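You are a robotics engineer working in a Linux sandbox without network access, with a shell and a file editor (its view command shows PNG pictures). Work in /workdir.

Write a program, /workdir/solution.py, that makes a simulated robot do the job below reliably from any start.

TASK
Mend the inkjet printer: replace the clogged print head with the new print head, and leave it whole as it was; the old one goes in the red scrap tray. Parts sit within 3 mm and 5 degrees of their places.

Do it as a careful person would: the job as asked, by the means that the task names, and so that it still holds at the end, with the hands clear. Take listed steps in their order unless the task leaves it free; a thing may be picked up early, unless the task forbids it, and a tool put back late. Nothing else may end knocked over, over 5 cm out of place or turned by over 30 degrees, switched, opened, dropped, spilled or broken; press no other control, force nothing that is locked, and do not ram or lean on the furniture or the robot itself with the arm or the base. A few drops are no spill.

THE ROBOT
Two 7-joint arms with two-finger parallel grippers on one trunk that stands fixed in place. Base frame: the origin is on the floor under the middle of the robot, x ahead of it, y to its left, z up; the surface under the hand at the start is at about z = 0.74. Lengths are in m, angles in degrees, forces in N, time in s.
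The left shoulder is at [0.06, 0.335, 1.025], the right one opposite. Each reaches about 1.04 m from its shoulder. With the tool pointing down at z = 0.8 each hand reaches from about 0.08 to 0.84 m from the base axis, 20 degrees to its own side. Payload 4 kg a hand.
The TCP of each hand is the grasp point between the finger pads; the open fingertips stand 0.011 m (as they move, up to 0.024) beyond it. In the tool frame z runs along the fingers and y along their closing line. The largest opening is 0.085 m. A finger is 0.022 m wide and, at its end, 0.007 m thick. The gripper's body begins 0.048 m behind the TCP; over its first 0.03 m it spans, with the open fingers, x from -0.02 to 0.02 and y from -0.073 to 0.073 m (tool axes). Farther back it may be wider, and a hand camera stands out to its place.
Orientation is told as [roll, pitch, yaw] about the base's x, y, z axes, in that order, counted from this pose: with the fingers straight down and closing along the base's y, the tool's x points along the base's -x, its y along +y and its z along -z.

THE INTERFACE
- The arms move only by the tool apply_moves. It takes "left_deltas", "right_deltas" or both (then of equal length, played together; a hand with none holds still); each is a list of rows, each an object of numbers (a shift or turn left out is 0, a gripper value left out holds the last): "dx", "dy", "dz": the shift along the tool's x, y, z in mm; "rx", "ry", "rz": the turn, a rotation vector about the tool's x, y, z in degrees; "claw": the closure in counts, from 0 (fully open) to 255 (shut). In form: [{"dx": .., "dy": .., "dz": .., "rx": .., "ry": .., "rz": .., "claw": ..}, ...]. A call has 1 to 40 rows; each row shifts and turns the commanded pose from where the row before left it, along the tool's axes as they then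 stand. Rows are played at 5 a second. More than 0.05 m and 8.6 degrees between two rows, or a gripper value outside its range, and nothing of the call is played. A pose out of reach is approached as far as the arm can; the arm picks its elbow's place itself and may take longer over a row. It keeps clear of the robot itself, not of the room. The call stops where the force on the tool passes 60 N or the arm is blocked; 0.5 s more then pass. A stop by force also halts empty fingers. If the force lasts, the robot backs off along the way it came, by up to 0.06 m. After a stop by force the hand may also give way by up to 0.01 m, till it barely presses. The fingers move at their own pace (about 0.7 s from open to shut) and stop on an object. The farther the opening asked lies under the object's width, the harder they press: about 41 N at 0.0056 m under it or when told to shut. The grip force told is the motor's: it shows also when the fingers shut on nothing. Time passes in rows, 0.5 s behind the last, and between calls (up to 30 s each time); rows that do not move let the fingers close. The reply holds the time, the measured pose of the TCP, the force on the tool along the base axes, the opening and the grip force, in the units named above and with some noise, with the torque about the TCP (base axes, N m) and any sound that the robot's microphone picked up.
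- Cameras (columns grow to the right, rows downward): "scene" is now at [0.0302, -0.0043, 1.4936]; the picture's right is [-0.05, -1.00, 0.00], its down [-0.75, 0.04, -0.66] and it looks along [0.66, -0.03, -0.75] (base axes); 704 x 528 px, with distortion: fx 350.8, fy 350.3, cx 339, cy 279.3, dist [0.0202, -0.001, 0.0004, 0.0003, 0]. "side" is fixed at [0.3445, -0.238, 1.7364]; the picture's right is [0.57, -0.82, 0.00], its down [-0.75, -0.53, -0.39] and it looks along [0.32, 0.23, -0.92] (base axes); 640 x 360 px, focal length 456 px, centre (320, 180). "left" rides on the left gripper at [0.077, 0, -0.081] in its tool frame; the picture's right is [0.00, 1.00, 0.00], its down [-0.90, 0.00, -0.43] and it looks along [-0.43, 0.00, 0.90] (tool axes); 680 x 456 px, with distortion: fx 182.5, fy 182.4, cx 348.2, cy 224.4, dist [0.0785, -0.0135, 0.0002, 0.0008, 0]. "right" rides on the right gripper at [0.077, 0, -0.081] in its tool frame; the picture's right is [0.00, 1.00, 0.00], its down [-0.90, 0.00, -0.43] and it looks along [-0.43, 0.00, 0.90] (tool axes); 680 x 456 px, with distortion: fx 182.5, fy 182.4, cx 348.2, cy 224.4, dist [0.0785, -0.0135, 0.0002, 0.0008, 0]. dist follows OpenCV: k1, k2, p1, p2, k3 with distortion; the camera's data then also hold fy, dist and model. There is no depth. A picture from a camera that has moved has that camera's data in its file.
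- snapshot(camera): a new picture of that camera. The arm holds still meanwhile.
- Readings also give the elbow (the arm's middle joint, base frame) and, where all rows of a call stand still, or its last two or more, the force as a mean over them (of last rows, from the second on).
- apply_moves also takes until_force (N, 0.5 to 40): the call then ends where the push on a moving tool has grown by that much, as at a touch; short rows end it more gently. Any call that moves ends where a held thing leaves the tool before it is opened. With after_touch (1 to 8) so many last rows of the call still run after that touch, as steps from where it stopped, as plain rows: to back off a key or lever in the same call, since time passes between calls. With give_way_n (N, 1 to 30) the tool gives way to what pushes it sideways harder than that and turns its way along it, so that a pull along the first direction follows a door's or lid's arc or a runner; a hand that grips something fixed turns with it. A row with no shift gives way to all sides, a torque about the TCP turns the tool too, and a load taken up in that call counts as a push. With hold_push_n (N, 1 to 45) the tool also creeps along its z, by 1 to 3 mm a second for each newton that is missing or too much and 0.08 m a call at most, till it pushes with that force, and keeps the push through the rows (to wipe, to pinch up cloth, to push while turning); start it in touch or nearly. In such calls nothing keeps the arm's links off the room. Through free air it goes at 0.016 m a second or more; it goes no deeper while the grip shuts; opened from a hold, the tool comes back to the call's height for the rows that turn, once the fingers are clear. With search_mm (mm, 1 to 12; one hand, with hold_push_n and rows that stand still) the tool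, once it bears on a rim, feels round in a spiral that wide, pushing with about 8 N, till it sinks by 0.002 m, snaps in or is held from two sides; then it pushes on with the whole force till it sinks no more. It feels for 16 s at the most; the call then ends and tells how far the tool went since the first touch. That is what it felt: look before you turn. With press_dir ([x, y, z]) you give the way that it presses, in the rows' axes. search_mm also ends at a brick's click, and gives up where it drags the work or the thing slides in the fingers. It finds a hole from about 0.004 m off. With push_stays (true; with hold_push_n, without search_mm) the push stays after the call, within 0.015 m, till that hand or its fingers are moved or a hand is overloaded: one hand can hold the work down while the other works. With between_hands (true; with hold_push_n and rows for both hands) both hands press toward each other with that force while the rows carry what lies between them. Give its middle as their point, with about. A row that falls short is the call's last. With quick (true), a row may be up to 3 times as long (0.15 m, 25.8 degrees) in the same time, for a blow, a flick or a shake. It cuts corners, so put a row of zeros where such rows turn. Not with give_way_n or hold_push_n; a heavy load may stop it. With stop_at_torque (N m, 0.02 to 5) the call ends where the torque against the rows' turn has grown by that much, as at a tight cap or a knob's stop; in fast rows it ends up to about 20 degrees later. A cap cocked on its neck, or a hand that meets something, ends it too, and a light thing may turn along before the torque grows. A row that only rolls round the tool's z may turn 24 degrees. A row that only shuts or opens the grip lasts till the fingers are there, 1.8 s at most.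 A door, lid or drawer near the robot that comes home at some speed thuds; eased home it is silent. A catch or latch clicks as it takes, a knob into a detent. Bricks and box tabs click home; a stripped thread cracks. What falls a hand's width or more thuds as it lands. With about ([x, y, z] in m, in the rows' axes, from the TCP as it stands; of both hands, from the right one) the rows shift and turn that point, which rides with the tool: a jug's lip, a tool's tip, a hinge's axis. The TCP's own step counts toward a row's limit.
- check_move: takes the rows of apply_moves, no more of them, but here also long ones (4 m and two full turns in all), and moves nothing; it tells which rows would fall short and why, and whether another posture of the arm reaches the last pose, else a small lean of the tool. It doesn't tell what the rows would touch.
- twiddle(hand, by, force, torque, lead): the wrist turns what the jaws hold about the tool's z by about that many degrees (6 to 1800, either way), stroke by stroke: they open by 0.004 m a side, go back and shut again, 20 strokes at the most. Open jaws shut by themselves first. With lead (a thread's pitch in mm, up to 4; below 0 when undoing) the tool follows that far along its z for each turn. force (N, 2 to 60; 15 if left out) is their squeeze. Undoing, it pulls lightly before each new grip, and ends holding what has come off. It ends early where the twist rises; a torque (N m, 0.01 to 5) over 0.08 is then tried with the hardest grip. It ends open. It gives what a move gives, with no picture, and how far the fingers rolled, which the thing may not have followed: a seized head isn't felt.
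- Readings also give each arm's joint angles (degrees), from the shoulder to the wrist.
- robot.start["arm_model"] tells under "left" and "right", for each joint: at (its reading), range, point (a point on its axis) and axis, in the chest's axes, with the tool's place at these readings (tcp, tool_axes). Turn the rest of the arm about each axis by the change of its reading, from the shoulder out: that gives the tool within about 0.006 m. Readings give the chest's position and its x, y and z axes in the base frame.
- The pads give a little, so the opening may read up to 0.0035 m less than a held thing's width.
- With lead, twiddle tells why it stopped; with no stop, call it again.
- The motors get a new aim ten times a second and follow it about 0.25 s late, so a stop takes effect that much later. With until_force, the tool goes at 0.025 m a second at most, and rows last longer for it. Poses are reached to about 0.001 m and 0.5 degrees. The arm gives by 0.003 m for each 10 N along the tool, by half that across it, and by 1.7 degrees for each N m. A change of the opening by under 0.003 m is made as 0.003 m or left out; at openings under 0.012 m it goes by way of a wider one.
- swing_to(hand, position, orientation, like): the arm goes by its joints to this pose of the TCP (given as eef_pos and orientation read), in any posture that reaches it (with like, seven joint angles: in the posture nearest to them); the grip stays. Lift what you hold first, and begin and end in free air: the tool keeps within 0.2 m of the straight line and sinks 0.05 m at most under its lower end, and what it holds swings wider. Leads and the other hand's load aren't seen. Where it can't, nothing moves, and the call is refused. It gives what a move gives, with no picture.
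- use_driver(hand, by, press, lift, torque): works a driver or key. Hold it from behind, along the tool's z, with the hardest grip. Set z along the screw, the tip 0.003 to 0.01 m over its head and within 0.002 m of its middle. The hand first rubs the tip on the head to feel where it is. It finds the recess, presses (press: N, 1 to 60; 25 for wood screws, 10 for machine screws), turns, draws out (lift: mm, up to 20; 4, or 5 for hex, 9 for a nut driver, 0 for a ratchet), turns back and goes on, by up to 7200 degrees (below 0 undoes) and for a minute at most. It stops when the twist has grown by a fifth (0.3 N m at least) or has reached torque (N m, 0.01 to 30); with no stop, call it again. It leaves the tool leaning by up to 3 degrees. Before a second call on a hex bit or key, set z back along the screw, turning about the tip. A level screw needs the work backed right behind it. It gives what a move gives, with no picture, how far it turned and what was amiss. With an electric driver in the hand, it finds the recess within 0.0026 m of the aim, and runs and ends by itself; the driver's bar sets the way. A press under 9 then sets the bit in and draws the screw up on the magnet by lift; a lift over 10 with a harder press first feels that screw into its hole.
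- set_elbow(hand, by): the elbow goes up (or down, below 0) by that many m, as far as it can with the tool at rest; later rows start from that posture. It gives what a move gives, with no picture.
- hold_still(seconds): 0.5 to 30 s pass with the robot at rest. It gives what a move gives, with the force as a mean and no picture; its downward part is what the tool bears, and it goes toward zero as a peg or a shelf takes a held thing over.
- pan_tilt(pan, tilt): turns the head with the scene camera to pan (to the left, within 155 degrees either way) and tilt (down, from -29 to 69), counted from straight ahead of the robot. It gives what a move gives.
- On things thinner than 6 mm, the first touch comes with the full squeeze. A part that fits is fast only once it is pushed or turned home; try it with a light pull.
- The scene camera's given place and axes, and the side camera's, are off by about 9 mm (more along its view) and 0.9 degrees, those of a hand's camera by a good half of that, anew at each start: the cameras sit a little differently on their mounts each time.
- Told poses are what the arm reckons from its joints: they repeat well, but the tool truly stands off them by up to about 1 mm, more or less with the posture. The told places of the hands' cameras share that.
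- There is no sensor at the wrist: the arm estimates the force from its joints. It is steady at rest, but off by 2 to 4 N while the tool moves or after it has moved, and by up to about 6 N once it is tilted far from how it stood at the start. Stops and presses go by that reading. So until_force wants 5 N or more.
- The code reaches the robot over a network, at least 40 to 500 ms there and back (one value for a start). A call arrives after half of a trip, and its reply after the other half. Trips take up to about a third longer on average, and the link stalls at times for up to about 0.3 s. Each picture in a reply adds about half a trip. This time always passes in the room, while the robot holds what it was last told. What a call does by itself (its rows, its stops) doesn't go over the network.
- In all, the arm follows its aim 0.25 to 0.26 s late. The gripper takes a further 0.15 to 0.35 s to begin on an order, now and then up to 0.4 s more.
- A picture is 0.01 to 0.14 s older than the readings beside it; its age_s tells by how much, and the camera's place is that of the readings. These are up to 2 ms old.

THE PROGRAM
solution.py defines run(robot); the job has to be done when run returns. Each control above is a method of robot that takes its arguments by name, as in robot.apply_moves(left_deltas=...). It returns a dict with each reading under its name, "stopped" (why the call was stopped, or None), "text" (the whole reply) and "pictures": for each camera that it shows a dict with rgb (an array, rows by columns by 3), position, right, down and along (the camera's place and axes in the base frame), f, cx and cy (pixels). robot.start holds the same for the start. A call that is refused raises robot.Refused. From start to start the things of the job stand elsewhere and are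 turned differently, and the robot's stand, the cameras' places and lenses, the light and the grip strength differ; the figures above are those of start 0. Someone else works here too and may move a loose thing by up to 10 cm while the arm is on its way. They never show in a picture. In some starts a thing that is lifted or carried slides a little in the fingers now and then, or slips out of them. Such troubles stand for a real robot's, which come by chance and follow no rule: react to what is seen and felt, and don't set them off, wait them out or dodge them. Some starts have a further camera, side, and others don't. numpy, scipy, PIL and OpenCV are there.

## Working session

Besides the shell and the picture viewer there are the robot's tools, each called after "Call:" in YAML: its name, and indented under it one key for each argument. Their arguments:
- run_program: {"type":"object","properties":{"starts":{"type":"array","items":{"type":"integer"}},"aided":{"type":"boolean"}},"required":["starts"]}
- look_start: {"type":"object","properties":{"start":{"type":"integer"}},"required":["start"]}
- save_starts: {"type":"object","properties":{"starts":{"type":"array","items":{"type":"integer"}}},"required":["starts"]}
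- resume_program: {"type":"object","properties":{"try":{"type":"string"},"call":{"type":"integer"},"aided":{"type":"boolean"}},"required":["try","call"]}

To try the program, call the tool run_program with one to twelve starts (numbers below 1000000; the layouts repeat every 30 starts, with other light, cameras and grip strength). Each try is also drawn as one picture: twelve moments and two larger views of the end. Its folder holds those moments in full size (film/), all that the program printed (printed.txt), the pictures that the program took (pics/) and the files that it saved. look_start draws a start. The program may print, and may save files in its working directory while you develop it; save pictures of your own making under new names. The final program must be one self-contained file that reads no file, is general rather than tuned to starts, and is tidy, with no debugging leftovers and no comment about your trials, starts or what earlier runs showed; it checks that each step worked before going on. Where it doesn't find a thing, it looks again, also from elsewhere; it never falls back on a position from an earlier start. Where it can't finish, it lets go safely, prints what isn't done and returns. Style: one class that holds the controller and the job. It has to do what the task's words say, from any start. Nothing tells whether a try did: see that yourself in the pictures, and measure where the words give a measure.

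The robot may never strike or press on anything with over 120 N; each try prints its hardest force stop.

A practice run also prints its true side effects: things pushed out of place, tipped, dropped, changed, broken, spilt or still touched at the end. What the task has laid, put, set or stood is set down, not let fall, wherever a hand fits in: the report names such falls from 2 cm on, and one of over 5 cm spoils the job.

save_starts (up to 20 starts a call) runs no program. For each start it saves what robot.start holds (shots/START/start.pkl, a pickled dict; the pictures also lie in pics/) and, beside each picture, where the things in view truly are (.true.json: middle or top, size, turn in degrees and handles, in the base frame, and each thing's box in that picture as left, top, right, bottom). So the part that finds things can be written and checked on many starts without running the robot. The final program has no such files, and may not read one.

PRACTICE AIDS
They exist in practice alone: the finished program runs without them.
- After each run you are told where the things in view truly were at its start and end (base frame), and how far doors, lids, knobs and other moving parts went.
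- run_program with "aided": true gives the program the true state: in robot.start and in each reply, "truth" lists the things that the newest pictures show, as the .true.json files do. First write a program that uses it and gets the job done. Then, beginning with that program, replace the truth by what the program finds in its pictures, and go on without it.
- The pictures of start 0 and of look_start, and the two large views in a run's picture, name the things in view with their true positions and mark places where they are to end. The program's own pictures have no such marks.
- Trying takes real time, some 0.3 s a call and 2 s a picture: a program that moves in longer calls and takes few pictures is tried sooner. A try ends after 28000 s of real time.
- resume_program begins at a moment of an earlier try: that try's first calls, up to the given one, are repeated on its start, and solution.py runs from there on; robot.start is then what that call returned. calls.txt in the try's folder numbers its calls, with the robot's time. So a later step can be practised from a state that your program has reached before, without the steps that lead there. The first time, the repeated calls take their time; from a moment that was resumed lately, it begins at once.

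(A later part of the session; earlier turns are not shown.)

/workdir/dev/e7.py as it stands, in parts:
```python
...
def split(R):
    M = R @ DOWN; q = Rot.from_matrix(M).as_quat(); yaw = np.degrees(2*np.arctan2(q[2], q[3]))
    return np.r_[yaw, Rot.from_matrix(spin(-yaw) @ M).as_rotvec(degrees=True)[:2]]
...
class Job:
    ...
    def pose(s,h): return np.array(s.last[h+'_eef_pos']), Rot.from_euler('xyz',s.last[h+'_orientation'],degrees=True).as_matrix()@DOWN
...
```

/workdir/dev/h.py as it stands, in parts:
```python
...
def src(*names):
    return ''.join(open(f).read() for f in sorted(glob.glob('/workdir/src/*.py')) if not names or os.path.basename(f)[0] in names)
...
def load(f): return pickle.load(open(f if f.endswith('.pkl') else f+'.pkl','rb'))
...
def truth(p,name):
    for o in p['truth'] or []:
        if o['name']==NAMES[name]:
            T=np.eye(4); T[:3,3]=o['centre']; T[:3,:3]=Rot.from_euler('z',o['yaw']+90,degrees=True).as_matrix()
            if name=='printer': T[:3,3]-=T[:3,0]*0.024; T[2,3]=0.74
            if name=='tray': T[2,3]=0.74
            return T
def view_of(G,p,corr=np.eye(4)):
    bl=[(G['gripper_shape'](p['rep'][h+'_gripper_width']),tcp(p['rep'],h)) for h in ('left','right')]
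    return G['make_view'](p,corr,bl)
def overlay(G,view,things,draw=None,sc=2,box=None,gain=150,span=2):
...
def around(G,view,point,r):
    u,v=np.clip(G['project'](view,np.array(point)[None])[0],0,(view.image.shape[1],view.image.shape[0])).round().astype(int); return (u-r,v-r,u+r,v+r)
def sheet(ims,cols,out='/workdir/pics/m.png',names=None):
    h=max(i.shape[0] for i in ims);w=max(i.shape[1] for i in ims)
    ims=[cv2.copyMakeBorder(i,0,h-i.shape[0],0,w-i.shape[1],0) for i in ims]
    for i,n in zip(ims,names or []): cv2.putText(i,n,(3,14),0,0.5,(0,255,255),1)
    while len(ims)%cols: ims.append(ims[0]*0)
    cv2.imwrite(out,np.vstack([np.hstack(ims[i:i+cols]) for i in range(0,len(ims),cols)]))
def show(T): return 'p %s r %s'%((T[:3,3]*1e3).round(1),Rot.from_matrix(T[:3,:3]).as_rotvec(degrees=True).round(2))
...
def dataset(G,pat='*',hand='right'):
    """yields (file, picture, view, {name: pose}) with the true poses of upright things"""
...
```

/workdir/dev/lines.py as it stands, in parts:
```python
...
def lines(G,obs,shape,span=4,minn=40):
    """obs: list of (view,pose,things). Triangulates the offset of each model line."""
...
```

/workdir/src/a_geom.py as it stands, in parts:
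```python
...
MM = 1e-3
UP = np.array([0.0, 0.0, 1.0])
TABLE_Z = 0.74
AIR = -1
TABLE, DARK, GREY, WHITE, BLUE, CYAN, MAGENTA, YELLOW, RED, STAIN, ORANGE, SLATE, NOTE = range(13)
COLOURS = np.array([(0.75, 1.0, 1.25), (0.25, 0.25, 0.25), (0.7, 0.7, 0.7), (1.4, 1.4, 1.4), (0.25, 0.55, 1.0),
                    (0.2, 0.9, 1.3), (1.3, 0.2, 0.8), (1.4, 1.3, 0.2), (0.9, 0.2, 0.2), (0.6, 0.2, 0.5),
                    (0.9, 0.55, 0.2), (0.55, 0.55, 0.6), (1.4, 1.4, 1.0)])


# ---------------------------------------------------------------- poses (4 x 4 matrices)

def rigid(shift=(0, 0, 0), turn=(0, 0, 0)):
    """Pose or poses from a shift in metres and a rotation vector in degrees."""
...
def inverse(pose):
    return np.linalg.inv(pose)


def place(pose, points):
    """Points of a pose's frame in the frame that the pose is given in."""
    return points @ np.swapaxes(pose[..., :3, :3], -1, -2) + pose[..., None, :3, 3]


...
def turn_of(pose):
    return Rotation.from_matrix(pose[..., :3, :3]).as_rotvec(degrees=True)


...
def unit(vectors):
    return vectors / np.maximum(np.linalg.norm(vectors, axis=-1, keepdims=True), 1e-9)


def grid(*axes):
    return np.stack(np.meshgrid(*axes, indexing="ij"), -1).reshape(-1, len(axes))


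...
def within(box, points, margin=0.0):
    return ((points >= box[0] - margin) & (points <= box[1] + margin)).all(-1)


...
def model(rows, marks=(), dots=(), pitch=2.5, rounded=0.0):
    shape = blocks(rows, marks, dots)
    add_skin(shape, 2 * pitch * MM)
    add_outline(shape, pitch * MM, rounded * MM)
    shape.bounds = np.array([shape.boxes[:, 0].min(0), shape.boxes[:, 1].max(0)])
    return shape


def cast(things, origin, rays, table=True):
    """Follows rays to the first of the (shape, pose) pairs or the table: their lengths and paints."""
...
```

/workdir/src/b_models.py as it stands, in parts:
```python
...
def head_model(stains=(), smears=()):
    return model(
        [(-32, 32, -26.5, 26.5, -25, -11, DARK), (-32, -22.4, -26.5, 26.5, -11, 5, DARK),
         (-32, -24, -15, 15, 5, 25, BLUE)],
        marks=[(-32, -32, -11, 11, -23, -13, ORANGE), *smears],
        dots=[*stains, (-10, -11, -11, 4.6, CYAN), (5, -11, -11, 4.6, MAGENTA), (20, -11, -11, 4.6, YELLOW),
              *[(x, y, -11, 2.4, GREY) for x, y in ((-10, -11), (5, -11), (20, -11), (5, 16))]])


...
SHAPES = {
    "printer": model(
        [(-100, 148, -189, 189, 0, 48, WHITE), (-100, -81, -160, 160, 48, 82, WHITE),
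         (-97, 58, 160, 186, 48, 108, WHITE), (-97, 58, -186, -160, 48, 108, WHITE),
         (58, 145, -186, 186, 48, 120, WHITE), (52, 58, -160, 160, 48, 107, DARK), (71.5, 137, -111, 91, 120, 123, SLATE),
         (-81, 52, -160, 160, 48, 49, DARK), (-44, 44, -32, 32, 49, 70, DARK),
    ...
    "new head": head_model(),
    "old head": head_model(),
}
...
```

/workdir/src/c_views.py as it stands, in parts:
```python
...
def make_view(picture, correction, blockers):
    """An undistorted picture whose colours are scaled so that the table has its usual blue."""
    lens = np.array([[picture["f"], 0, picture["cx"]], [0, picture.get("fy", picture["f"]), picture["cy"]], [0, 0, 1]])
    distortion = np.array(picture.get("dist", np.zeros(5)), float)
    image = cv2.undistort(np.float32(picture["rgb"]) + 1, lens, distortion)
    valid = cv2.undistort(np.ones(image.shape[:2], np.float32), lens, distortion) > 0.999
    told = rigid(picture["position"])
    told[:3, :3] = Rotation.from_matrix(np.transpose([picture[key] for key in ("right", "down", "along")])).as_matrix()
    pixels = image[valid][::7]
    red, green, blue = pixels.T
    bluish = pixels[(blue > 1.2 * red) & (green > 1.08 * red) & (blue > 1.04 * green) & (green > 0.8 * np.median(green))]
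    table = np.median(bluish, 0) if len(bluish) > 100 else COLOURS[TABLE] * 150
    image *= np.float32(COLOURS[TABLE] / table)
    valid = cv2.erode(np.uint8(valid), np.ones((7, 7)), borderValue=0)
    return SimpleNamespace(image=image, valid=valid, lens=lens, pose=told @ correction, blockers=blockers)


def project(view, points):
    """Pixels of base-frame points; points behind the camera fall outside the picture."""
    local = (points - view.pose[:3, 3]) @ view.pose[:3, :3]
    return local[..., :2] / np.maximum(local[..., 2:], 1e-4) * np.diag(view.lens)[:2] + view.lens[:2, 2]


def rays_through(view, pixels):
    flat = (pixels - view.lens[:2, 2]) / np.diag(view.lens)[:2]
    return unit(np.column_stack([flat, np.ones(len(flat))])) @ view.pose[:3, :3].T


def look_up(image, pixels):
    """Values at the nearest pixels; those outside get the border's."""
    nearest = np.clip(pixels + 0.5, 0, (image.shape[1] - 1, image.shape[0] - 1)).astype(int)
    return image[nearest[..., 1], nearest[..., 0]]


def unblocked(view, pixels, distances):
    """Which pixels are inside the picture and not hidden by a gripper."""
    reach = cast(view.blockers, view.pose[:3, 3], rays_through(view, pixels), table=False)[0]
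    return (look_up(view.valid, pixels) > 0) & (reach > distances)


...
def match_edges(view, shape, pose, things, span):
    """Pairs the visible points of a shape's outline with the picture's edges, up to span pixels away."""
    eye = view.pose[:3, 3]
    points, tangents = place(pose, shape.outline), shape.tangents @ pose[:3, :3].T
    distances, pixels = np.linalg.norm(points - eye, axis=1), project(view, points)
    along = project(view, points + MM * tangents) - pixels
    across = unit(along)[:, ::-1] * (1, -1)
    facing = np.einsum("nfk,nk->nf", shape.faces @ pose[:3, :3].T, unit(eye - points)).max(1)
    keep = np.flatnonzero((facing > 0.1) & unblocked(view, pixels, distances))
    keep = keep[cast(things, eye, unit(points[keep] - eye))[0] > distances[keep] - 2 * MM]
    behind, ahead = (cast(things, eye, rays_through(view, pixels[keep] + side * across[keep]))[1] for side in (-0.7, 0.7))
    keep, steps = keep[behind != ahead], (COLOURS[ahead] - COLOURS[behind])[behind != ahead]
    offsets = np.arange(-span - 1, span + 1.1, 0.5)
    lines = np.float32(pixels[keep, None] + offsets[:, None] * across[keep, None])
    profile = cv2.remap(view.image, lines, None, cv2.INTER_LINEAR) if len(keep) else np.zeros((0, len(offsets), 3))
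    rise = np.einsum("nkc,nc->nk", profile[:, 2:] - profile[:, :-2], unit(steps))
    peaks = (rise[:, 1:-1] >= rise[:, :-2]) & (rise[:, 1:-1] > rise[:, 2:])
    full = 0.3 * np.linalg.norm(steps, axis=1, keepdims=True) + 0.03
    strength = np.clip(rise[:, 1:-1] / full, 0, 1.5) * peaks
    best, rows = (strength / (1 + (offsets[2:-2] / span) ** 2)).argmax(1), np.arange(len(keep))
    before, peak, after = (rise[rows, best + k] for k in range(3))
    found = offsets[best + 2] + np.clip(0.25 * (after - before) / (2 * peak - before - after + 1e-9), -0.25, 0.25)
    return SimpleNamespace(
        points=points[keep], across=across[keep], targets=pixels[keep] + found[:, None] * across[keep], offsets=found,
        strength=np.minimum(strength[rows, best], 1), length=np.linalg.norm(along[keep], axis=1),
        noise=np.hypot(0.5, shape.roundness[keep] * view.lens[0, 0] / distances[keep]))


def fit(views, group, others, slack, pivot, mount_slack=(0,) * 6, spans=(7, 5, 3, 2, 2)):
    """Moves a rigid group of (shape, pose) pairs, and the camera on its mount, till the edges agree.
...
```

View /workdir/pics/m.png

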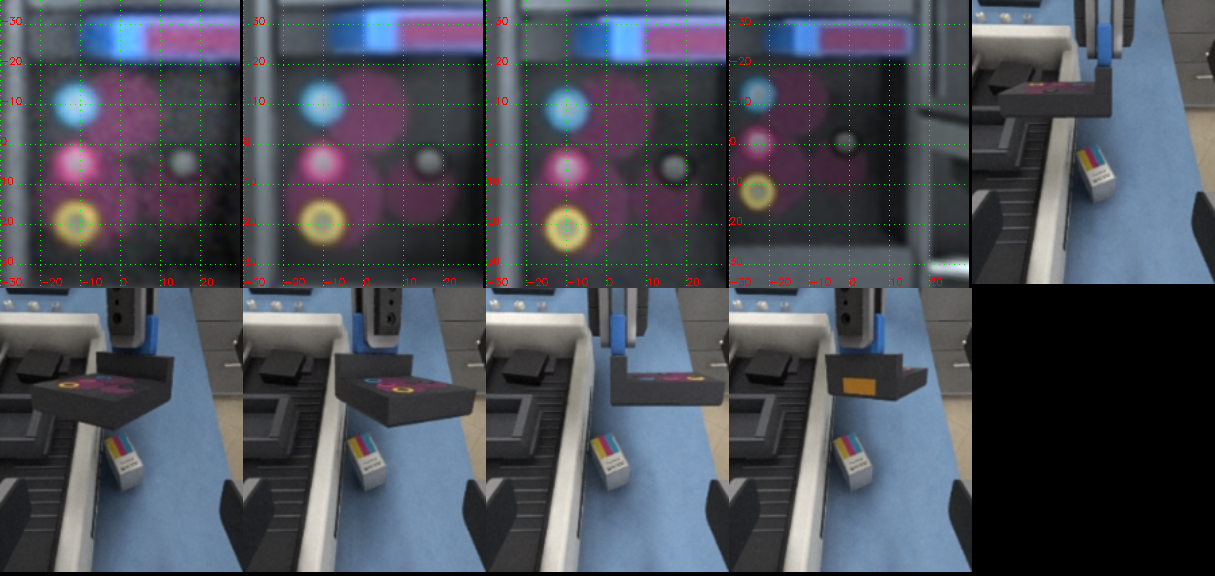

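```bash
cd /workdir; python3 - <<'EOF'
s=open('/workdir/src/b_models.py').read()
s=s.replace('''        dots=[*stains, (-10, -11, -11, 4.6, CYAN), (5, -11, -11, 4.6, MAGENTA), (20, -11, -11, 4.6, YELLOW),
              *[(x, y, -11, 2.4, GREY) for x, y in ((-10, -11), (5, -11), (20, -11), (5, 16))]])''','''        dots=[*stains, (-10, -11, -11, 5, CYAN), (5, -11, -11, 5, MAGENTA), (20, -11, -11, 5, YELLOW),
              (5, 16, -11, 2.8, GREY)])''')
s=s.replace('''    "old head": head_model(),''','''    "old head": head_model([(-8, 0, -11, 10.5, STAIN), (14, -7, -11, 12, STAIN), (12, 13, -11, 8, STAIN)],
                           [(-32, -24, -8, 13, 25, 25, STAIN), (-32, -32, -8, 13, 10, 25, STAIN)]),''')
s=s.replace("(-32, -32, -11, 11, -23, -13, ORANGE)","(-32, -32, -11, 11, -22, -10, ORANGE)")
open('/workdir/src/b_models.py','w').write(s)
EOF
cd dev; cat > t6.py <<'EOF'
from h import *
G={}; exec(src('a','b','c'),G); globals().update({k:v for k,v in G.items() if k[0]!='_'})
acc={}
names='TABLE DARK GREY WHITE BLUE CYAN MAGENTA YELLOW RED STAIN ORANGE SLATE NOTE'.split()
for f,p,v,K in dataset(G,'*'):
    if 'drop' in f or 'hold' in f or 'ledge' in f: continue
    K={n:T for n,T in K.items() if truth(p,n) is not None or n=='printer'}
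    things=[(SHAPES[m],T) for m,T in K.items()]; eye=v.pose[:3,3]
    for n,T in K.items():
        if truth(p,n) is None: continue
        S=SHAPES[n]; pts=place(T,S.skin); d=np.linalg.norm(pts-eye,axis=1); px=project(v,pts)
        ok=unblocked(v,px,d)&(cast(things,eye,unit(pts-eye))[0]>d-.002)&(((S.normals@T[:3,:3].T)*unit(eye-pts)).sum(1)>.2)
        i=np.flatnonzero(ok)[:400]
        for o in ((1.5,0),(-1.5,0),(0,1.5),(0,-1.5)): i=i[cast(things,eye,rays_through(v,px[i]+o))[1]==S.skin_paints[i]]
        up=(S.normals[i,2]>.5)
        for k,c,u in zip(S.skin_paints[i],look_up(v.image,px[i]),up): acc.setdefault((names[k],'prn' if n=='printer' else 'part','top' if u else 'side'),[]).append(c)
        if n in('new head','colour cartridge') and T[2,3]<.77:
            q=T[:3,3]+np.random.uniform(-.07,.07,(300,3)); q[:,2]=.74; px=project(v,q); d=np.linalg.norm(q-eye,axis=1)
            ok=unblocked(v,px,d)&(cast(things,eye,unit(q-eye))[1]==0); acc.setdefault(('TABLE','',''),[]).extend(look_up(v.image,px[ok]))
pickle.dump(acc,open('col.pkl','wb'))
for k in sorted(acc):
    c=np.array(acc[k]); b=c.mean(1); ch=c/b[:,None]
    print(k,len(c),'bright',np.percentile(b,[3,16,50,84,97]).round(2),'chroma',np.median(ch,0).round(2),'iqr',(np.percentile(ch,84,0)-np.percentile(ch,16,0)).round(2)/2)
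EOF
python3 t6.py
```

```text
('BLUE', 'part', 'side') 644 bright [0.29 0.39 0.48 0.64 0.78] chroma [0.47 0.94 1.59] iqr [0.1   0.015 0.105]
('BLUE', 'part', 'top') 412 bright [0.26 0.46 0.73 0.87 0.96] chroma [0.59 0.95 1.46] iqr [0.1   0.015 0.11 ]
('CYAN', 'part', 'side') 26 bright [0.41 0.47 0.5  0.61 0.7 ] chroma [0.44 1.08 1.48] iqr [0.155 0.06  0.09 ]
('CYAN', 'part', 'top') 600 bright [0.58 0.68 0.91 1.07 1.2 ] chroma [0.49 1.11 1.4 ] iqr [0.09  0.035 0.06 ]
('DARK', 'part', 'side') 5134 bright [0.12 0.16 0.21 0.27 0.39] chroma [0.9  0.99 1.12] iqr [0.12 0.02 0.12]
('DARK', 'part', 'top') 4800 bright [0.16 0.23 0.35 0.46 0.59] chroma [0.94 1.   1.06] iqr [0.025 0.015 0.03 ]
('DARK', 'prn', 'side') 5579 bright [0.1  0.18 0.27 0.41 1.22] chroma [0.93 1.01 1.06] iqr [0.02  0.015 0.025]
('DARK', 'prn', 'top') 13883 bright [0.13 0.23 0.34 0.49 0.86] chroma [0.94 1.   1.06] iqr [0.015 0.015 0.02 ]
('GREY', 'part', 'side') 5237 bright [0.43 0.54 0.64 0.76 0.86] chroma [0.87 1.01 1.12] iqr [0.045 0.01  0.055]
('MAGENTA', 'part', 'side') 27 bright [0.41 0.41 0.49 0.62 0.66] chroma [1.23 0.63 1.13] iqr [0.31  0.2   0.105]
('MAGENTA', 'part', 'top') 921 bright [0.43 0.59 0.8  1.05 1.17] chroma [1.32 0.67 1.03] iqr [0.145 0.145 0.08 ]
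('NOTE', 'prn', 'top') 241 bright [0.91 1.1  1.24 1.37 1.46] chroma [1.06 1.1  0.84] iqr [0.05 0.03 0.07]
('RED', 'part', 'side') 1742 bright [0.16 0.24 0.35 0.44 0.58] chroma [1.91 0.56 0.52] iqr [0.225 0.08  0.145]
('RED', 'part', 'top') 2192 bright [0.22 0.43 0.55 0.68 0.78] chroma [1.65 0.68 0.67] iqr [0.125 0.05  0.07 ]
('SLATE', 'prn', 'side') 81 bright [0.35 0.4  0.49 0.64 0.77] chroma [0.94 1.02 1.04] iqr [0.02  0.005 0.02 ]
('SLATE', 'prn', 'top') 4837 bright [0.45 0.5  0.55 0.63 0.69] chroma [0.93 1.   1.07] iqr [0.01  0.005 0.01 ]
('STAIN', 'part', 'side') 22 bright [0.43 0.49 0.56 0.71 0.92] chroma [0.75 0.84 1.41] iqr [0.15  0.06  0.105]
('STAIN', 'part', 'top') 731 bright [0.26 0.32 0.42 0.56 0.67] chroma [1.18 0.73 1.08] iqr [0.115 0.06  0.06 ]
('TABLE', '', '') 10102 bright [0.55 0.73 0.91 1.03 1.1 ] chroma [0.75 1.   1.25] iqr [0.01  0.005 0.01 ]
('WHITE', 'part', 'top') 3207 bright [0.58 0.89 1.26 1.49 1.63] chroma [0.96 1.02 1.02] iqr [0.015 0.005 0.015]
('WHITE', 'prn', 'side') 13438 bright [0.23 0.44 0.85 1.1  1.32] chroma [0.96 1.02 1.01] iqr [0.03  0.01  0.035]
('WHITE', 'prn', 'top') 6380 bright [0.84 1.19 1.44 1.55 1.65] chroma [0.97 1.02 1.01] iqr [0.015 0.005 0.015]
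('YELLOW', 'part', 'side') 14 bright [0.48 0.51 0.71 0.77 0.82] chroma [1.39 1.23 0.38] iqr [0.075 0.115 0.205]
('YELLOW', 'part', 'top') 594 bright [0.5  0.69 0.98 1.18 1.34] chroma [1.31 1.23 0.46] iqr [0.075 0.055 0.125]
```

```bash
cd /workdir; python3 - <<'EOF'
s=open('/workdir/src/a_geom.py').read()
a=s.index('TABLE, DARK'); b=s.index('\n\n# ------')
s=s[:a]+'''TABLE, DARK, GREY, WHITE, BLUE, CYAN, MAGENTA, YELLOW, RED, STAIN, ORANGE, SLATE, NOTE = range(13)
PAINTS = np.array([  # red, green, blue, spread of the log brightness, spread of the hue
    (0.71, 0.95, 1.19, 0.35, 0.04), (0.26, 0.28, 0.30, 0.45, 0.07), (0.60, 0.67, 0.72, 0.28, 0.06),
    (1.15, 1.22, 1.22, 0.38, 0.05), (0.31, 0.56, 0.92, 0.35, 0.12), (0.41, 0.94, 1.21, 0.30, 0.12),
    (0.99, 0.50, 0.77, 0.35, 0.18), (1.19, 1.11, 0.41, 0.35, 0.15), (0.82, 0.30, 0.29, 0.40, 0.20),
    (0.50, 0.31, 0.45, 0.35, 0.13), (0.80, 0.57, 0.25, 0.40, 0.17), (0.51, 0.55, 0.59, 0.25, 0.05),
    (1.31, 1.36, 1.04, 0.25, 0.09)], np.float32)
COLOURS = PAINTS[:, :3]
'''+s[b:]
s=s.replace('''    shape.bounds = np.array([shape.boxes[:, 0].min(0), shape.boxes[:, 1].max(0)])
''','''    shape.corners = np.vstack([grid(*box.T) for box in shape.boxes])
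''')
open('/workdir/src/a_geom.py','w').write(s)
s=open('/workdir/src/c_views.py').read()
s=s.replace('''    full = 0.3 * np.linalg.norm(steps, axis=1, keepdims=True) + 0.03
''','''    full = 0.15 * np.linalg.norm(steps, axis=1, keepdims=True) * (0.4 + profile.mean((1, 2))[:, None]) + 0.03
''')
s=s.replace("else COLOURS[TABLE] * 150","else COLOURS[TABLE] * 160")
open('/workdir/src/c_views.py','w').write(s)
EOF
cat > src/d_search.py <<'EOF'


# ---------------------------------------------------------------- maps of the table top

CELL = 2 * MM
MAP_CORNER = np.array([0.0, -0.9])
MAP_SHAPE = (900, 600)


def map_points(step=1):
    """The points of the table that the cells of a map stand for."""
    rows, columns = np.mgrid[:MAP_SHAPE[0]:step, :MAP_SHAPE[1]:step] + (step - 1) / 2
    return np.dstack([np.dstack([columns, rows]) * CELL + MAP_CORNER, np.full(rows.shape, TABLE_Z)])


def map_at(chart, points):
    return look_up(chart, (points[..., :2] - MAP_CORNER) / CELL)


def disc(radius):
    return cv2.getStructuringElement(cv2.MORPH_ELLIPSE, (2 * round(radius) + 1,) * 2)


def relief(things):
    """A map of the heights of things, as seen from straight above."""
    heights, points = np.full(MAP_SHAPE, TABLE_Z, np.float32), map_points()
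    for shape, pose in things:
        corners, sky = place(pose, shape.corners)[:, :2], pose[:3, 3] + 100 * UP
        near = within((corners.min(0), corners.max(0)), points[..., :2], CELL)
        rays = unit(points[near] - sky)
        heights[near] = np.maximum(heights[near], sky[2] + rays[:, 2] * cast([(shape, pose)], sky, rays)[0])
    return heights


def rise_needed(heights, poses, points):
    """How far each pose has to go up to bring its points clear of a map of heights."""
    rises = []
    for chunk in np.array_split(poses, len(poses) * len(points) // 200000 + 1):
        placed = place(chunk, points)
        rises.append((map_at(heights, placed) - placed[..., 2]).max(1))
    return np.concatenate(rises)


def chart_clutter(view, things):
    """Maps what is neither table nor a known thing: its greatest possible height, and where it is bulky."""
    depth, paints = predict(view, things)
    bare = cv2.medianBlur(np.uint8(paint_likelihoods(view)[..., TABLE] > 1.5), 3) > 0
    known = cv2.dilate(np.uint8(paints != TABLE), disc(4)) > 0
    points = map_points(2)
    foreign = cv2.morphologyEx(np.uint8(look_up(~bare & ~known, project(view, points))), cv2.MORPH_OPEN, disc(1))
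    bulk = cv2.morphologyEx(foreign, cv2.MORPH_OPEN, disc(14))
    column, height = foreign > 0, np.zeros(foreign.shape, np.float32)
    for level in np.arange(0.01, 0.3, 0.01):
        height[column] = level
        column &= ~look_up(bare, project(view, points + level * UP))
    height = np.minimum(height, 6 * CELL * cv2.distanceTransform(foreign, cv2.DIST_L2, 3))
    return [chart.repeat(2, 0).repeat(2, 1) for chart in (TABLE_Z + height, cv2.dilate(bulk, disc(2)) > 0)]


# ---------------------------------------------------------------- searching by colour

def paint_likelihoods(view):
    """Log likelihood of each paint at each pixel; zero where the paint does not fit at all."""
    image = cv2.GaussianBlur(view.image, (3, 3), 0.6) + 1e-3
    bright = image.mean(2)
    hue, layers = image / bright[..., None], []
    for *colour, bright_spread, hue_spread in PAINTS:
        variance = hue_spread ** 2 + (0.012 / bright) ** 2
        miss = (np.log(bright / np.mean(colour)) / bright_spread) ** 2 + ((hue - colour / np.mean(colour)) ** 2).sum(2) / variance
        layers.append(np.maximum(1 - miss / 2 - np.log(bright_spread * variance), 0))
    return np.dstack(layers)


def predict(view, things):
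    """The distance and the paint that each pixel should show."""
    height, width = view.valid.shape
    rays = rays_through(view, grid(np.arange(0, height, 2), np.arange(0, width, 2))[:, ::-1] + 0.5)
    return [layer.reshape(-1, (width + 1) // 2).repeat(2, 0).repeat(2, 1)[:height, :width]
            for layer in cast(things, view.pose[:3, 3], rays)]


def weigh_paints(view, things, bulk):
    """Gives the view, for each pixel and paint, the odds that it shows that paint and not the known things."""
    likely = paint_likelihoods(view)
    view.depth, paints = predict(view, things + view.blockers)
    expected = np.max([likely[..., k] * cv2.dilate(np.uint8(paints == k), disc(1)) for k in range(len(PAINTS))], 0)
    rays = rays_through(view, grid(*map(np.arange, paints.shape))[:, ::-1]).reshape(*paints.shape, 3)
    unknown = (paints == TABLE) & map_at(bulk, view.pose[:3, 3] + rays * view.depth[..., None])
    view.odds = np.clip(likely - np.maximum(expected, 1.5)[..., None], -2.5, 2.5)
    view.odds[unknown] = np.minimum(view.odds[unknown], 0)
    view.depth[view.valid == 0] = 0


def colour_scores(views, shape, poses, count):
    """How well each pose explains the pictures' colours, from so many points of the shape's skin."""
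    scores, paints = [], shape.skin_paints[:count]
    for chunk in np.array_split(poses, len(poses) * count // 100000 + 1):
        points, score = place(chunk, shape.skin[:count]), 0
        for view in views:
            eyes = np.einsum("nij,ni->nj", chunk[:, :3, :3], view.pose[:3, 3] - chunk[:, :3, 3])
            facing = np.maximum(unit(eyes) @ shape.normals[:count].T, 0)
            pixels, rays = project(view, points), points - view.pose[:3, 3]
            index = look_up(np.arange(view.depth.size).reshape(view.depth.shape), pixels)
            seen = np.einsum("nkc,nkc->nk", rays, rays) < (view.depth.ravel()[index] + 5 * MM) ** 2
            score = score + (facing * seen * view.odds.ravel()[index * len(PAINTS) + paints]).mean(1)
        scores.append(score / len(views))
    return np.concatenate(scores)


def search(views, shape, turns, places, heights, keep=6):
    """The best few distinct poses among all the turns at all the places, each let down on the heights."""
    support = np.vstack([shape.corners, shape.skin[:40]]) * 0.9
    sink = 0.1 * (turns[:, 2, :3] @ shape.corners.T).min(1)

    def ranked(chosen, places, count):
        poses = np.repeat(turns[chosen], len(places), 0)
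        poses[:, :2, 3] = np.tile(places, (len(chosen), 1))
        poses[:, 2, 3] = rise_needed(heights, poses, support) - np.repeat(sink[chosen], len(places))
        return poses[np.argsort(-colour_scores(views, shape, poses, count))]

    def distinct(poses, count, distance, angle):
        kept = []
        while len(poses) and len(kept) < count:
            kept.append(poses[0])
            far = np.linalg.norm(poses[:, :3, 3] - poses[0, :3, 3], axis=1) > distance
            poses = poses[far | (np.linalg.norm(turn_of(inverse(poses[0]) @ poses), axis=1) > angle)]
        return np.array(kept)

    rough = ranked(np.random.default_rng(0).permutation(len(turns))[:16], places, 60)[:3000]
    places = distinct(rough, 60, MM, 360)[:, :2, 3]
    poses = ranked(np.arange(len(turns)), places, 60)[:2000]
    return distinct(poses[np.argsort(-colour_scores(views, shape, poses, 600))], keep, 0.02, 30)


def colour_agreement(views, thing, others):
    """The share of the pixels on a thing that have the colour that it predicts, averaged over its paints."""
    (shape, pose), fits, paints = thing, [], []
    points = place(pose, shape.skin[:700])
    for view in views:
        eye = view.pose[:3, 3]
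        pixels, distances = project(view, points), np.linalg.norm(points - eye, axis=1)
        seen = unblocked(view, pixels, distances) & (cast([thing] + others, eye, unit(points - eye))[0] > distances - MM)
        seen &= (shape.normals[:700] @ pose[:3, :3].T * unit(eye - points)).sum(1) > 0.2
        if seen.any():
            colours = cv2.remap(view.image, np.float32(pixels[None, seen]), None, cv2.INTER_LINEAR)
            paints.append(shape.skin_paints[:700][seen])
            fits.append(paint_fit(colours[0], paints[-1]))
    if not fits:
        return 0.0
    fits, paints = np.concatenate(fits), np.concatenate(paints)
    return np.average(fits, weights=np.bincount(paints)[paints] ** -0.5)
EOF
python3 - <<'EOF'
s=open('/workdir/src/d_search.py').read()
a=s.index('def paint_likelihoods'); b=s.index('def predict')
s=s[:a]+'''def likelihood(colours, paint):
    """Log likelihood that colours show a paint; zero where it does not fit at all."""
    bright, usual = colours.mean(-1) + 1e-3, COLOURS[paint].mean(-1)
    hue_miss = ((colours / bright[..., None] - COLOURS[paint] / usual[..., None]) ** 2).sum(-1)
    bright_spread, variance = PAINTS[paint, 3], PAINTS[paint, 4] ** 2 + (0.012 / bright) ** 2
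    miss = (np.log(bright / usual) / bright_spread) ** 2 + hue_miss / variance
    return np.maximum(1 - miss / 2 - np.log(bright_spread * variance), 0)


'''+s[b:]
s=s.replace("paint_likelihoods(view)[..., TABLE]","likelihood(view.image, TABLE)")
s=s.replace("    depth, paints = predict(view, things)\n","    paints = predict(view, things)[1]\n")
s=s.replace("    likely = paint_likelihoods(view)\n","    smooth = cv2.GaussianBlur(view.image, (3, 3), 0.6)\n    likely = np.dstack([likelihood(smooth, paint) for paint in range(len(PAINTS))])\n")
s=s.replace("fits.append(paint_fit(colours[0], paints[-1]))","fits.append(np.minimum(likelihood(colours[0], paints[-1]) / 3, 1))")
open('/workdir/src/d_search.py','w').write(s)
EOF
cd dev; cat >> h.py <<'EOF'
def shot(i,cam='scene'):
    s=pickle.load(open(f'/workdir/shots/{i}/start.pkl','rb'))
    return dict(s['pictures'][cam],hand=cam,rep=s,truth=json.load(open(f'/workdir/shots/{i}/pics/000_{cam}.true.json'))['things'])
EOF
cat > t7.py <<'EOF'
from h import *
G={}; exec(src('a','b','c','d'),G); globals().update({k:v for k,v in G.items() if k[0]!='_'})
flat=relief([]); none=np.zeros(MAP_SHAPE,bool); FLAT=(15,15,.3,.05,.05,5)
ps=[load(f) for f in sorted(glob.glob('../runs/01*/01_scene.pkl'))]+[shot(i) for i in range(0,30,3)]
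ims=[]
for p in ps:
    t=time.time(); v=view_of(G,p); weigh_paints(v,[],none); t1=time.time()
    c=search([v],SHAPES['printer'],rigid(turn=np.arange(-20,21,5)[:,None]*UP),grid(np.arange(.35,.95,.015),np.arange(-.6,.6,.015)),flat,3); t2=time.time()
    P=truth(p,'printer'); res=[]
    for T in c:
        grp=[(SHAPES['printer'],T)]+[(SHAPES[n],T@SEATS[n]) for n in ('colour cartridge','black cartridge','old head')]
        mo,_,sc=fit([v],grp,[],FLAT,T); res.append((sc,mo@T))
    sc,T=max(res,key=lambda r:r[0]); print('printer',show(inverse(P)@T),[round(r[0],2) for r in res],'t %.1f %.1f %.1f'%(t1-t,t2-t1,time.time()-t2))
    grp=[(SHAPES['printer'],P)]+[(SHAPES[n],P@SEATS[n]) for n in ('colour cartridge','black cartridge','old head')]
    _,mt,sc=fit([v],grp,[],(0,)*6,P,(8,8,15,.9,.9,.9),spans=(12,8,5,3,2,2)); v.pose=v.pose@mt
    things=grp; hh,bulk=chart_clutter(v,things)
    for n in ('tray','new head'):
        t=time.time(); weigh_paints(v,things,bulk); pl=grid(np.arange(.3,1.,.008),np.arange(-.7,.7,.008)); pl=pl[~map_at(bulk,pl)]
        c=search([v],SHAPES[n],rigid(turn=np.arange(0,360 if n!='tray' else 90,15)[:,None]*UP),pl,flat,4); res=[]
        for T in c:
            mo,_,sc=fit([v],[(SHAPES[n],T)],things,FLAT,T,spans=(3,2,2)); res.append((sc,colour_agreement([v],(SHAPES[n],mo@T),things),mo@T))
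        sc,ca,T=max(res,key=lambda r:r[0]*r[1]); Q=truth(p,n)
        print('    ',n,show(inverse(Q)@T) if Q is not None else None,[(float(round(r[0],2)),float(round(r[1],2))) for r in res],'t %.1f'%(time.time()-t)); things=things+[(SHAPES[n],T)]
    hh,bulk=chart_clutter(v,things); H=np.maximum(hh,relief(things))
    if len(ims)<6: ims.append(cv2.resize(cv2.applyColorMap(np.uint8(np.clip((H-.74)*900,0,255)),cv2.COLORMAP_JET).transpose(1,0,2)[::-1,::-1].copy(),None,fx=.55,fy=.55))
sheet(ims,3)
EOF
python3 t7.py
```

```text
printer p [16.1 18.   0.1] r [ 0.   -0.01  0.64] [np.float64(0.84), np.float64(0.84), np.float64(0.57)] t 0.5 0.4 0.5
     tray p [ 186. -365.    0.] r [ 0.  0. 75.] [(0.0, 0.0), (0.0, 0.0), (0.0, 0.0), (0.0, 0.0)] t 1.2
     new head p [-3.1  1.2 -0. ] r [-0.   -0.    0.09] [(0.86, 0.63), (0.47, 0.55), (0.36, 0.44), (0.32, 0.54)] t 1.9Traceback (most recent call last):
    m, n = a.shape[-2:]
    ^^^^
ValueError: not enough values to unpack (expected 2, got 0)

During handling of the above exception, another exception occurred:

Traceback (most recent call last):
  File "/workdir/dev/t7.py", line 13, in <module>
    sc,T=max(res,key=lambda r:r[0]); print('printer',show(inverse(P)@T),[round(r[0],2) for r in res],'t %.1f %.1f %.1f'%(t1-t,t2-t1,time.time()-t2))
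                                                          ~~~~~~~^^^
  File "<string>", line 35, in inverse
numpy.linalg.LinAlgError: 0-dimensional array given. Array must be at least two-dimensional
```

```bash
cd /workdir/dev; cat > t7.py <<'EOF'
from h import *
G={}; exec(src('a','b','c','d'),G); globals().update({k:v for k,v in G.items() if k[0]!='_'})
flat=relief([]); none=np.zeros(MAP_SHAPE,bool); FLAT=(15,15,.3,.05,.05,5)
ps=[(int(f.split('start')[1].split('/')[0]),load(f)) for f in sorted(glob.glob('../runs/01*/01_scene.pkl'))]+[(i,shot(i)) for i in range(0,30,3)]
ims=[]
for i,p in ps:
    p['truth']=p['truth']+[o for f in glob.glob(f'../shots/{i}/pics/*.true.json') for o in json.load(open(f))['things']]
    t=time.time(); v=view_of(G,p); weigh_paints(v,[],none); t1=time.time()
    c=search([v],SHAPES['printer'],rigid(turn=np.arange(-20,21,5)[:,None]*UP),grid(np.arange(.35,.95,.015),np.arange(-.6,.6,.015)),flat,3); t2=time.time()
    P=truth(p,'printer'); res=[]
    if P is None: P=truth(p,'old head'); P[2,3]=.74
    for T in c:
        grp=[(SHAPES['printer'],T)]+[(SHAPES[n],T@SEATS[n]) for n in ('colour cartridge','black cartridge','old head')]
        mo,_,sc=fit([v],grp,[],FLAT,T); res.append((sc,mo@T))
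    sc,T=max(res,key=lambda r:r[0]); print(i,'printer',show(inverse(P)@T),[float(round(r[0],2)) for r in res],'t %.1f %.1f %.1f'%(t1-t,t2-t1,time.time()-t2))
    grp=[(SHAPES['printer'],P)]+[(SHAPES[n],P@SEATS[n]) for n in ('colour cartridge','black cartridge','old head')]
    _,mt,sc=fit([v],grp,[],(0,)*6,P,(8,8,15,.9,.9,.9),spans=(12,8,5,3,2,2)); v.pose=v.pose@mt
    things=grp; bulk=none
    for n in ('tray','new head'):
        t=time.time(); weigh_paints(v,things,bulk); pl=grid(np.arange(.3,1.,.008),np.arange(-.7,.7,.008)); pl=pl[~map_at(bulk,pl)]
        c=search([v],SHAPES[n],rigid(turn=np.arange(0,360 if n!='tray' else 90,15)[:,None]*UP),pl,flat,4); res=[]
        for T in c:
            mo,_,sc=fit([v],[(SHAPES[n],T)],things,FLAT,T,spans=(3,2,2)); res.append((sc,colour_agreement([v],(SHAPES[n],mo@T),things),mo@T))
        sc,ca,T=max(res,key=lambda r:r[0]*r[1]); Q=truth(p,n)
        print('    ',n,show(inverse(Q)@T) if Q is not None else None,[(float(round(r[0],2)),float(round(r[1],2))) for r in res],'t %.1f'%(time.time()-t)); things=things+[(SHAPES[n],T)]
        hh,bulk=chart_clutter(v,things)
    H=np.maximum(hh,relief(things))
    if len(ims)<6: ims.append(cv2.resize(cv2.applyColorMap(np.uint8(np.clip((H-.74)*900,0,255)),cv2.COLORMAP_JET).transpose(1,0,2)[::-1,::-1].copy(),None,fx=.55,fy=.55))
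sheet(ims,3)
EOF
python3 t7.py | sed 's/  */ /g'
```

```text
3 printer p [16.1 18. 0.1] r [ 0. -0.01 0.64] [0.84, 0.84, 0.57] t 0.5 0.3 0.5
 tray p [-3. 2. -0.] r [-0. 0. 0.2] [(0.75, 0.82), (0.29, 0.78), (0.36, 0.8), (0.38, 0.75)] t 1.4
 new head p [-3.1 1.2 -0. ] r [-0. -0. 0.09] [(0.86, 0.63), (0.47, 0.55), (0.36, 0.44), (0.32, 0.54)] t 1.8
4 printer p [33.5 -2.9 0.1] r [ 0. -0.01 0.16] [0.75, 0.75, 0.5] t 0.4 0.4 0.5
 tray p [ 3.6 -0.5 -0. ] r [ 0. 0. -0.58] [(0.54, 0.84), (0.29, 0.73), (0.48, 0.79), (0.21, 0.7)] t 1.4
 new head p [ 0.7 -0.8 -0. ] r [ 0. -0. -0.84] [(0.84, 0.69), (0.43, 0.64), (0.35, 0.31), (0.37, 0.77)] t 1.9
5 printer p [ 9.7 9.4 -0.1] r [-0. 0. 0.34] [0.82, 0.82, 0.83] t 0.4 0.4 0.5
 tray p [ 0.1 1.1 -0. ] r [-0. 0. 1.73] [(0.61, 0.83), (0.3, 0.76), (0.28, 0.77), (0.22, 0.68)] t 1.3
 new head p [-0.2 -1.3 -0. ] r [ 0. 0. -0.71] [(0.85, 0.76), (0.38, 0.28), (0.29, 0.47), (0.53, 0.43)] t 1.9
6 printer p [-12.5 6.1 -0.1] r [-0.01 0. 0.98] [0.85, 0.85, 0.58] t 0.4 0.4 0.5
 tray p [-1.5 2.1 -0. ] r [-0. 0. -0.] [(0.69, 0.84), (0.29, 0.79), (0.27, 0.68), (0.41, 0.78)] t 1.4
 new head p [ 0.4 -1. -0. ] r [ 0. -0. -0.35] [(0.86, 0.72), (0.48, 0.4), (0.26, 0.54), (0.35, 0.4)] t 1.9
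7 printer p [-0.3 -1.9 -0.1] r [-0. 0. 0.2] [0.82, 0.82, 0.37] t 0.4 0.4 0.5
 tray p [-0.7 -0.7 -0. ] r [-0. 0. 0.23] [(0.76, 0.85), (0.26, 0.75), (0.37, 0.79), (0.54, 0.64)] t 1.4
 new head p [ 0. 0.3 -0. ] r [ 0. -0. 1.21] [(0.82, 0.67), (0.33, 0.5), (0.29, 0.49), (0.49, 0.54)] t 1.9
8 printer p [ -4.9 -10.2 -0. ] r [-0. -0. -0.2] [0.85, 0.32, 0.85] t 0.4 0.4 0.5
 tray p [-0.7 1.9 -0. ] r [-0. 0. 1.61] [(0.59, 0.84), (0.29, 0.75), (0.26, 0.79), (0.23, 0.68)] t 1.4
 new head p [ 2.8 -0.3 -0. ] r [ 0. 0. -1.34] [(0.86, 0.76), (0.3, 0.54), (0.45, 0.34), (0.31, 0.44)] t 1.9
18 printer p [12. 18. 0.1] r [-0. -0.01 1.04] [0.66, 0.75, 0.57] t 0.4 0.4 0.5
 tray p [-4.7 5.2 -0. ] r [0. 0. 1.05] [(0.42, 0.79), (0.28, 0.75), (0.44, 0.75), (0.6, 0.82)] t 1.4
 new head p [ 160.1 -105.4 -0. ] r [-0. 0. 9.27] [(0.83, 0.66), (0.32, 0.49), (0.72, 0.79), (0.17, 0.75)] t 2.0
0 printer p [ 16.5 -14.3 0. ] r [-0.01 0. -1.15] [0.69, 0.69, 0.32] t 0.4 0.4 0.5
 tray p [ 0.2 2.8 -0. ] r [-0. 0. -0.19] [(0.64, 0.85), (0.26, 0.78), (0.55, 0.79), (0.22, 0.78)] t 1.5
 new head p [ 3. 0.6 -0. ] r [ 0. -0. 0.11] [(0.8, 0.79), (0.41, 0.24), (0.48, 0.41), (0.35, 0.98)] t 2.1
3 printer p [16.1 18. 0. ] r [ 0. -0.01 0.61] [0.84, 0.84, 0.57] t 0.5 0.4 0.6
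 tray p [11.7 2.6 -0. ] r [-0. 0. -0.12] [(0.54, 0.89), (0.33, 0.8), (0.49, 0.86), (0.26, 0.7)] t 1.6
 new head p [-5.7 -7. 0. ] r [ 0. 0. -73.32] [(0.47, 0.56), (0.45, 0.48), (0.47, 0.72), (0.36, 0.69)] t 1.9
6 printer p [-12.4 6.2 -0.1] r [-0. 0. 1.04] [0.83, 0.83, 0.59] t 0.5 0.4 0.5
 tray p [-1.2 1.6 -0. ] r [-0. 0. -0.65] [(0.68, 0.85), (0.32, 0.8), (0.43, 0.81), (0.21, 0.73)] t 1.4
 new head p [-0.2 -0.8 -0. ] r [-0. 0. -0.25] [(0.79, 0.82), (0.54, 0.67), (0.43, 0.63), (0.5, 0.42)] t 1.9
9 printer p [ 7.9 -0.7 0.1] r [-0. -0.01 -1.13] [0.77, 0.77, 0.56] t 0.5 0.4 0.5
 tray p [22.1 0.8 -0. ] r [-0. -0. -0.35] [(0.4, 0.86), (0.3, 0.8), (0.44, 0.63), (0.44, 0.81)] t 1.4
 new head p [-1.7 -0.4 -0. ] r [-0. -0. -0.24] [(0.86, 0.65), (0.41, 0.61), (0.47, 0.51), (0.49, 0.65)] t 1.9
12 printer p [-4. 11.6 -0. ] r [0. 0. 1.] [0.84, 0.84, 0.46] t 0.5 0.4 0.5
 tray p [-0.3 1.6 -0. ] r [-0. 0. 0.01] [(0.62, 0.85), (0.27, 0.75), (0.45, 0.79), (0.31, 0.72)] t 1.5
 new head p [-1.6 2.7 0. ] r [-0. -0. -0.1] [(0.4, 0.72), (0.86, 0.73), (0.26, 0.8), (0.26, 0.79)] t 1.9
15 printer p [22.3 9.7 -0.1] r [-0. 0. 0.7] [0.85, 0.41, 0.42] t 0.5 0.4 0.5
 tray p [-3. 0.8 -0. ] r [-0. 0. -0.17] [(0.44, 0.87), (0.3, 0.8), (0.61, 0.86), (0.25, 0.71)] t 1.4
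 new head p [-2.4 0.3 0. ] r [ 0. -0. -0.5] [(0.82, 0.74), (0.37, 0.55), (0.36, 0.62), (0.27, 0.79)] t 1.9
18 printer p [12. 18. 0.1] r [-0. -0.01 1. ] [0.7, 0.77, 0.54] t 0.5 0.4 0.5
 tray p [-2.8 3.8 -0. ] r [-0. 0. 1.95] [(0.59, 0.83), (0.29, 0.75), (0.45, 0.77), (0.22, 0.71)] t 1.4
 new head p [-4.7 -1.5 0. ] r [-0. -0. -9.06] [(0.7, 0.67), (0.28, 1.0), (0.26, 0.51), (0.23, 0.79)] t 2.1
21 printer p [ 9.3 -7.4 -0. ] r [ 0. 0. -0.27] [0.84, 0.84, 0.3] t 0.5 0.4 0.5
 tray p [-2.7 2.9 -0. ] r [-0. 0. 1.45] [(0.68, 0.83), (0.32, 0.76), (0.45, 0.78), (0.26, 0.69)] t 1.5
 new head p [ 0.8 2.6 -0. ] r [ 0. -0. -2.12] [(0.81, 0.68), (0.35, 0.6), (0.34, 0.43), (0.35, 0.56)] t 2.0
24 printer p [-13.3 17. -0.1] r [ 0. -0. 0.02] [0.81, 0.45, 0.56] t 0.4 0.4 0.5
 tray p [-3.4 1.9 -0. ] r [-0. 0. 0.62] [(0.47, 0.83), (0.29, 0.74), (0.61, 0.84), (0.35, 0.64)] t 1.4
 new head p [ 316.1 -581.3 -0. ] r [ 0. -0. 36.33] [(0.42, 0.51), (0.27, 1.0), (0.34, 0.71), (0.33, 0.79)] t 1.9
27 printer p [ 1.6 11.1 -0.1] r [-0. 0. 0.29] [0.74, 0.37, 0.39] t 0.5 0.4 0.5
 tray p [-1.2 2.4 -0. ] r [-0. 0. -0.24] [(0.53, 0.78), (0.33, 0.75), (0.42, 0.75), (0.27, 0.71)] t 1.4
 new head p [-0.7 -2.2 -0. ] r [-0. -0. -1.16] [(0.81, 0.63), (0.35, 0.55), (0.41, 0.68), (0.35, 0.47)] t 1.9
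```

View /workdir/pics/m.png

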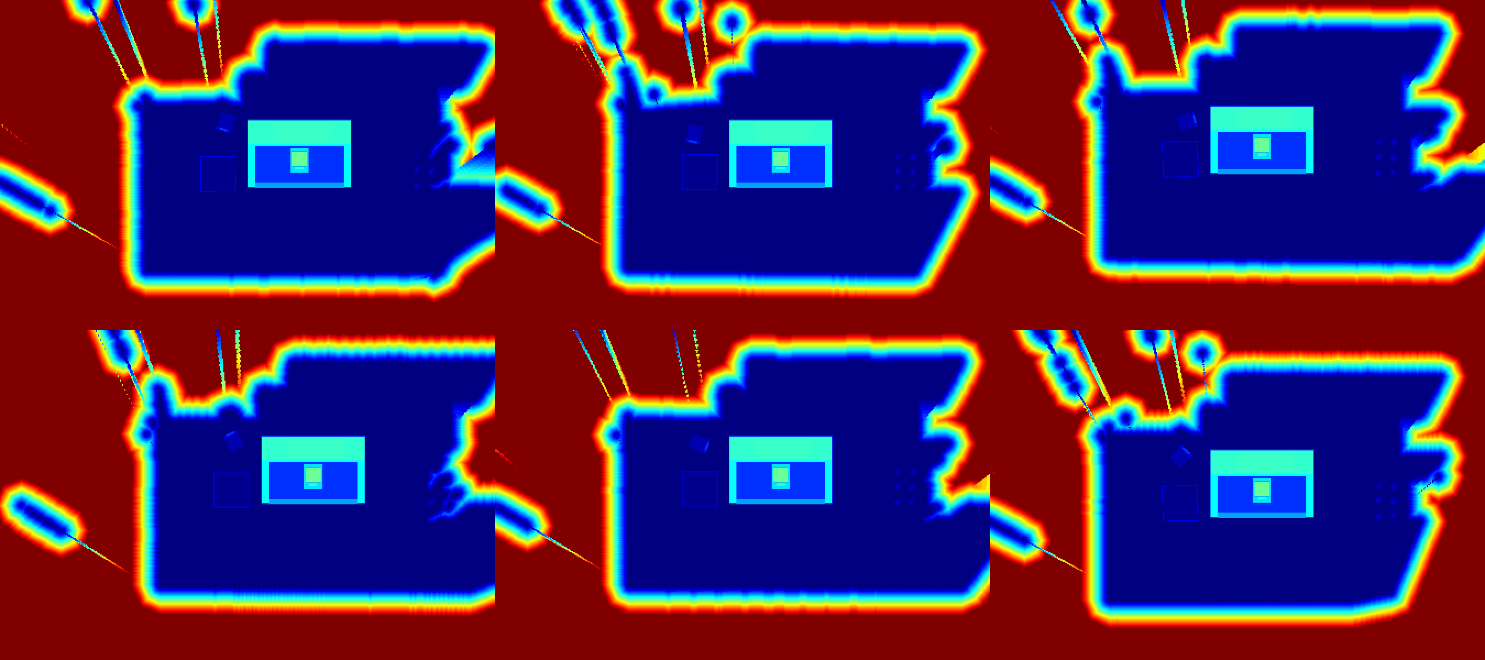

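```bash
cd /workdir/dev; cat > t8.py <<'EOF'
from h import *
from lines import lines
G={}; exec(src('a','b','c','d'),G); globals().update({k:v for k,v in G.items() if k[0]!='_'})
obs=[];ims=[]
for f,p,v,K in dataset(G,'*'):
    if truth(p,'tray') is None or 'printer' not in K: continue
    T=K['tray']; th=[(SHAPES['printer'],K['printer']),(SHAPES['tray'],T)]; obs.append((v,T,th))
    if len(obs)%9==1 and len(ims)<4: ims.append(overlay(G,v,th,th[1:],sc=2,box=around(G,v,T[:3,3],90)))
print(len(obs)); lines(G,obs,SHAPES['tray'],4,60); sheet(ims,4,'/workdir/pics/n.png')
EOF
python3 t8.py
```

```text
149
x [-65.   0.] n 248 off [1.3 0.2] sd [0.6 0.7] inl 0.55 str 0.77
x [65. 30.] n 733 off [-3.  -1.4] sd [1.5 1. ] inl 0.71 str 0.93
y [-65.   0.] n 168 off [0.6 1.1] sd [0.8 1.9] inl 0.27 str 0.72
y [-65.  30.] n 553 off [ 2.  -1.6] sd [0.4 1. ] inl 0.75 str 0.97
y [65. 30.] n 434 off [-1.6 -2. ] sd [0.4 0.8] inl 0.56 str 0.86
z [-65. -65.] n 71 off [ 3.  -0.3] sd [0.7 3.4] inl 0.58 str 0.80
```

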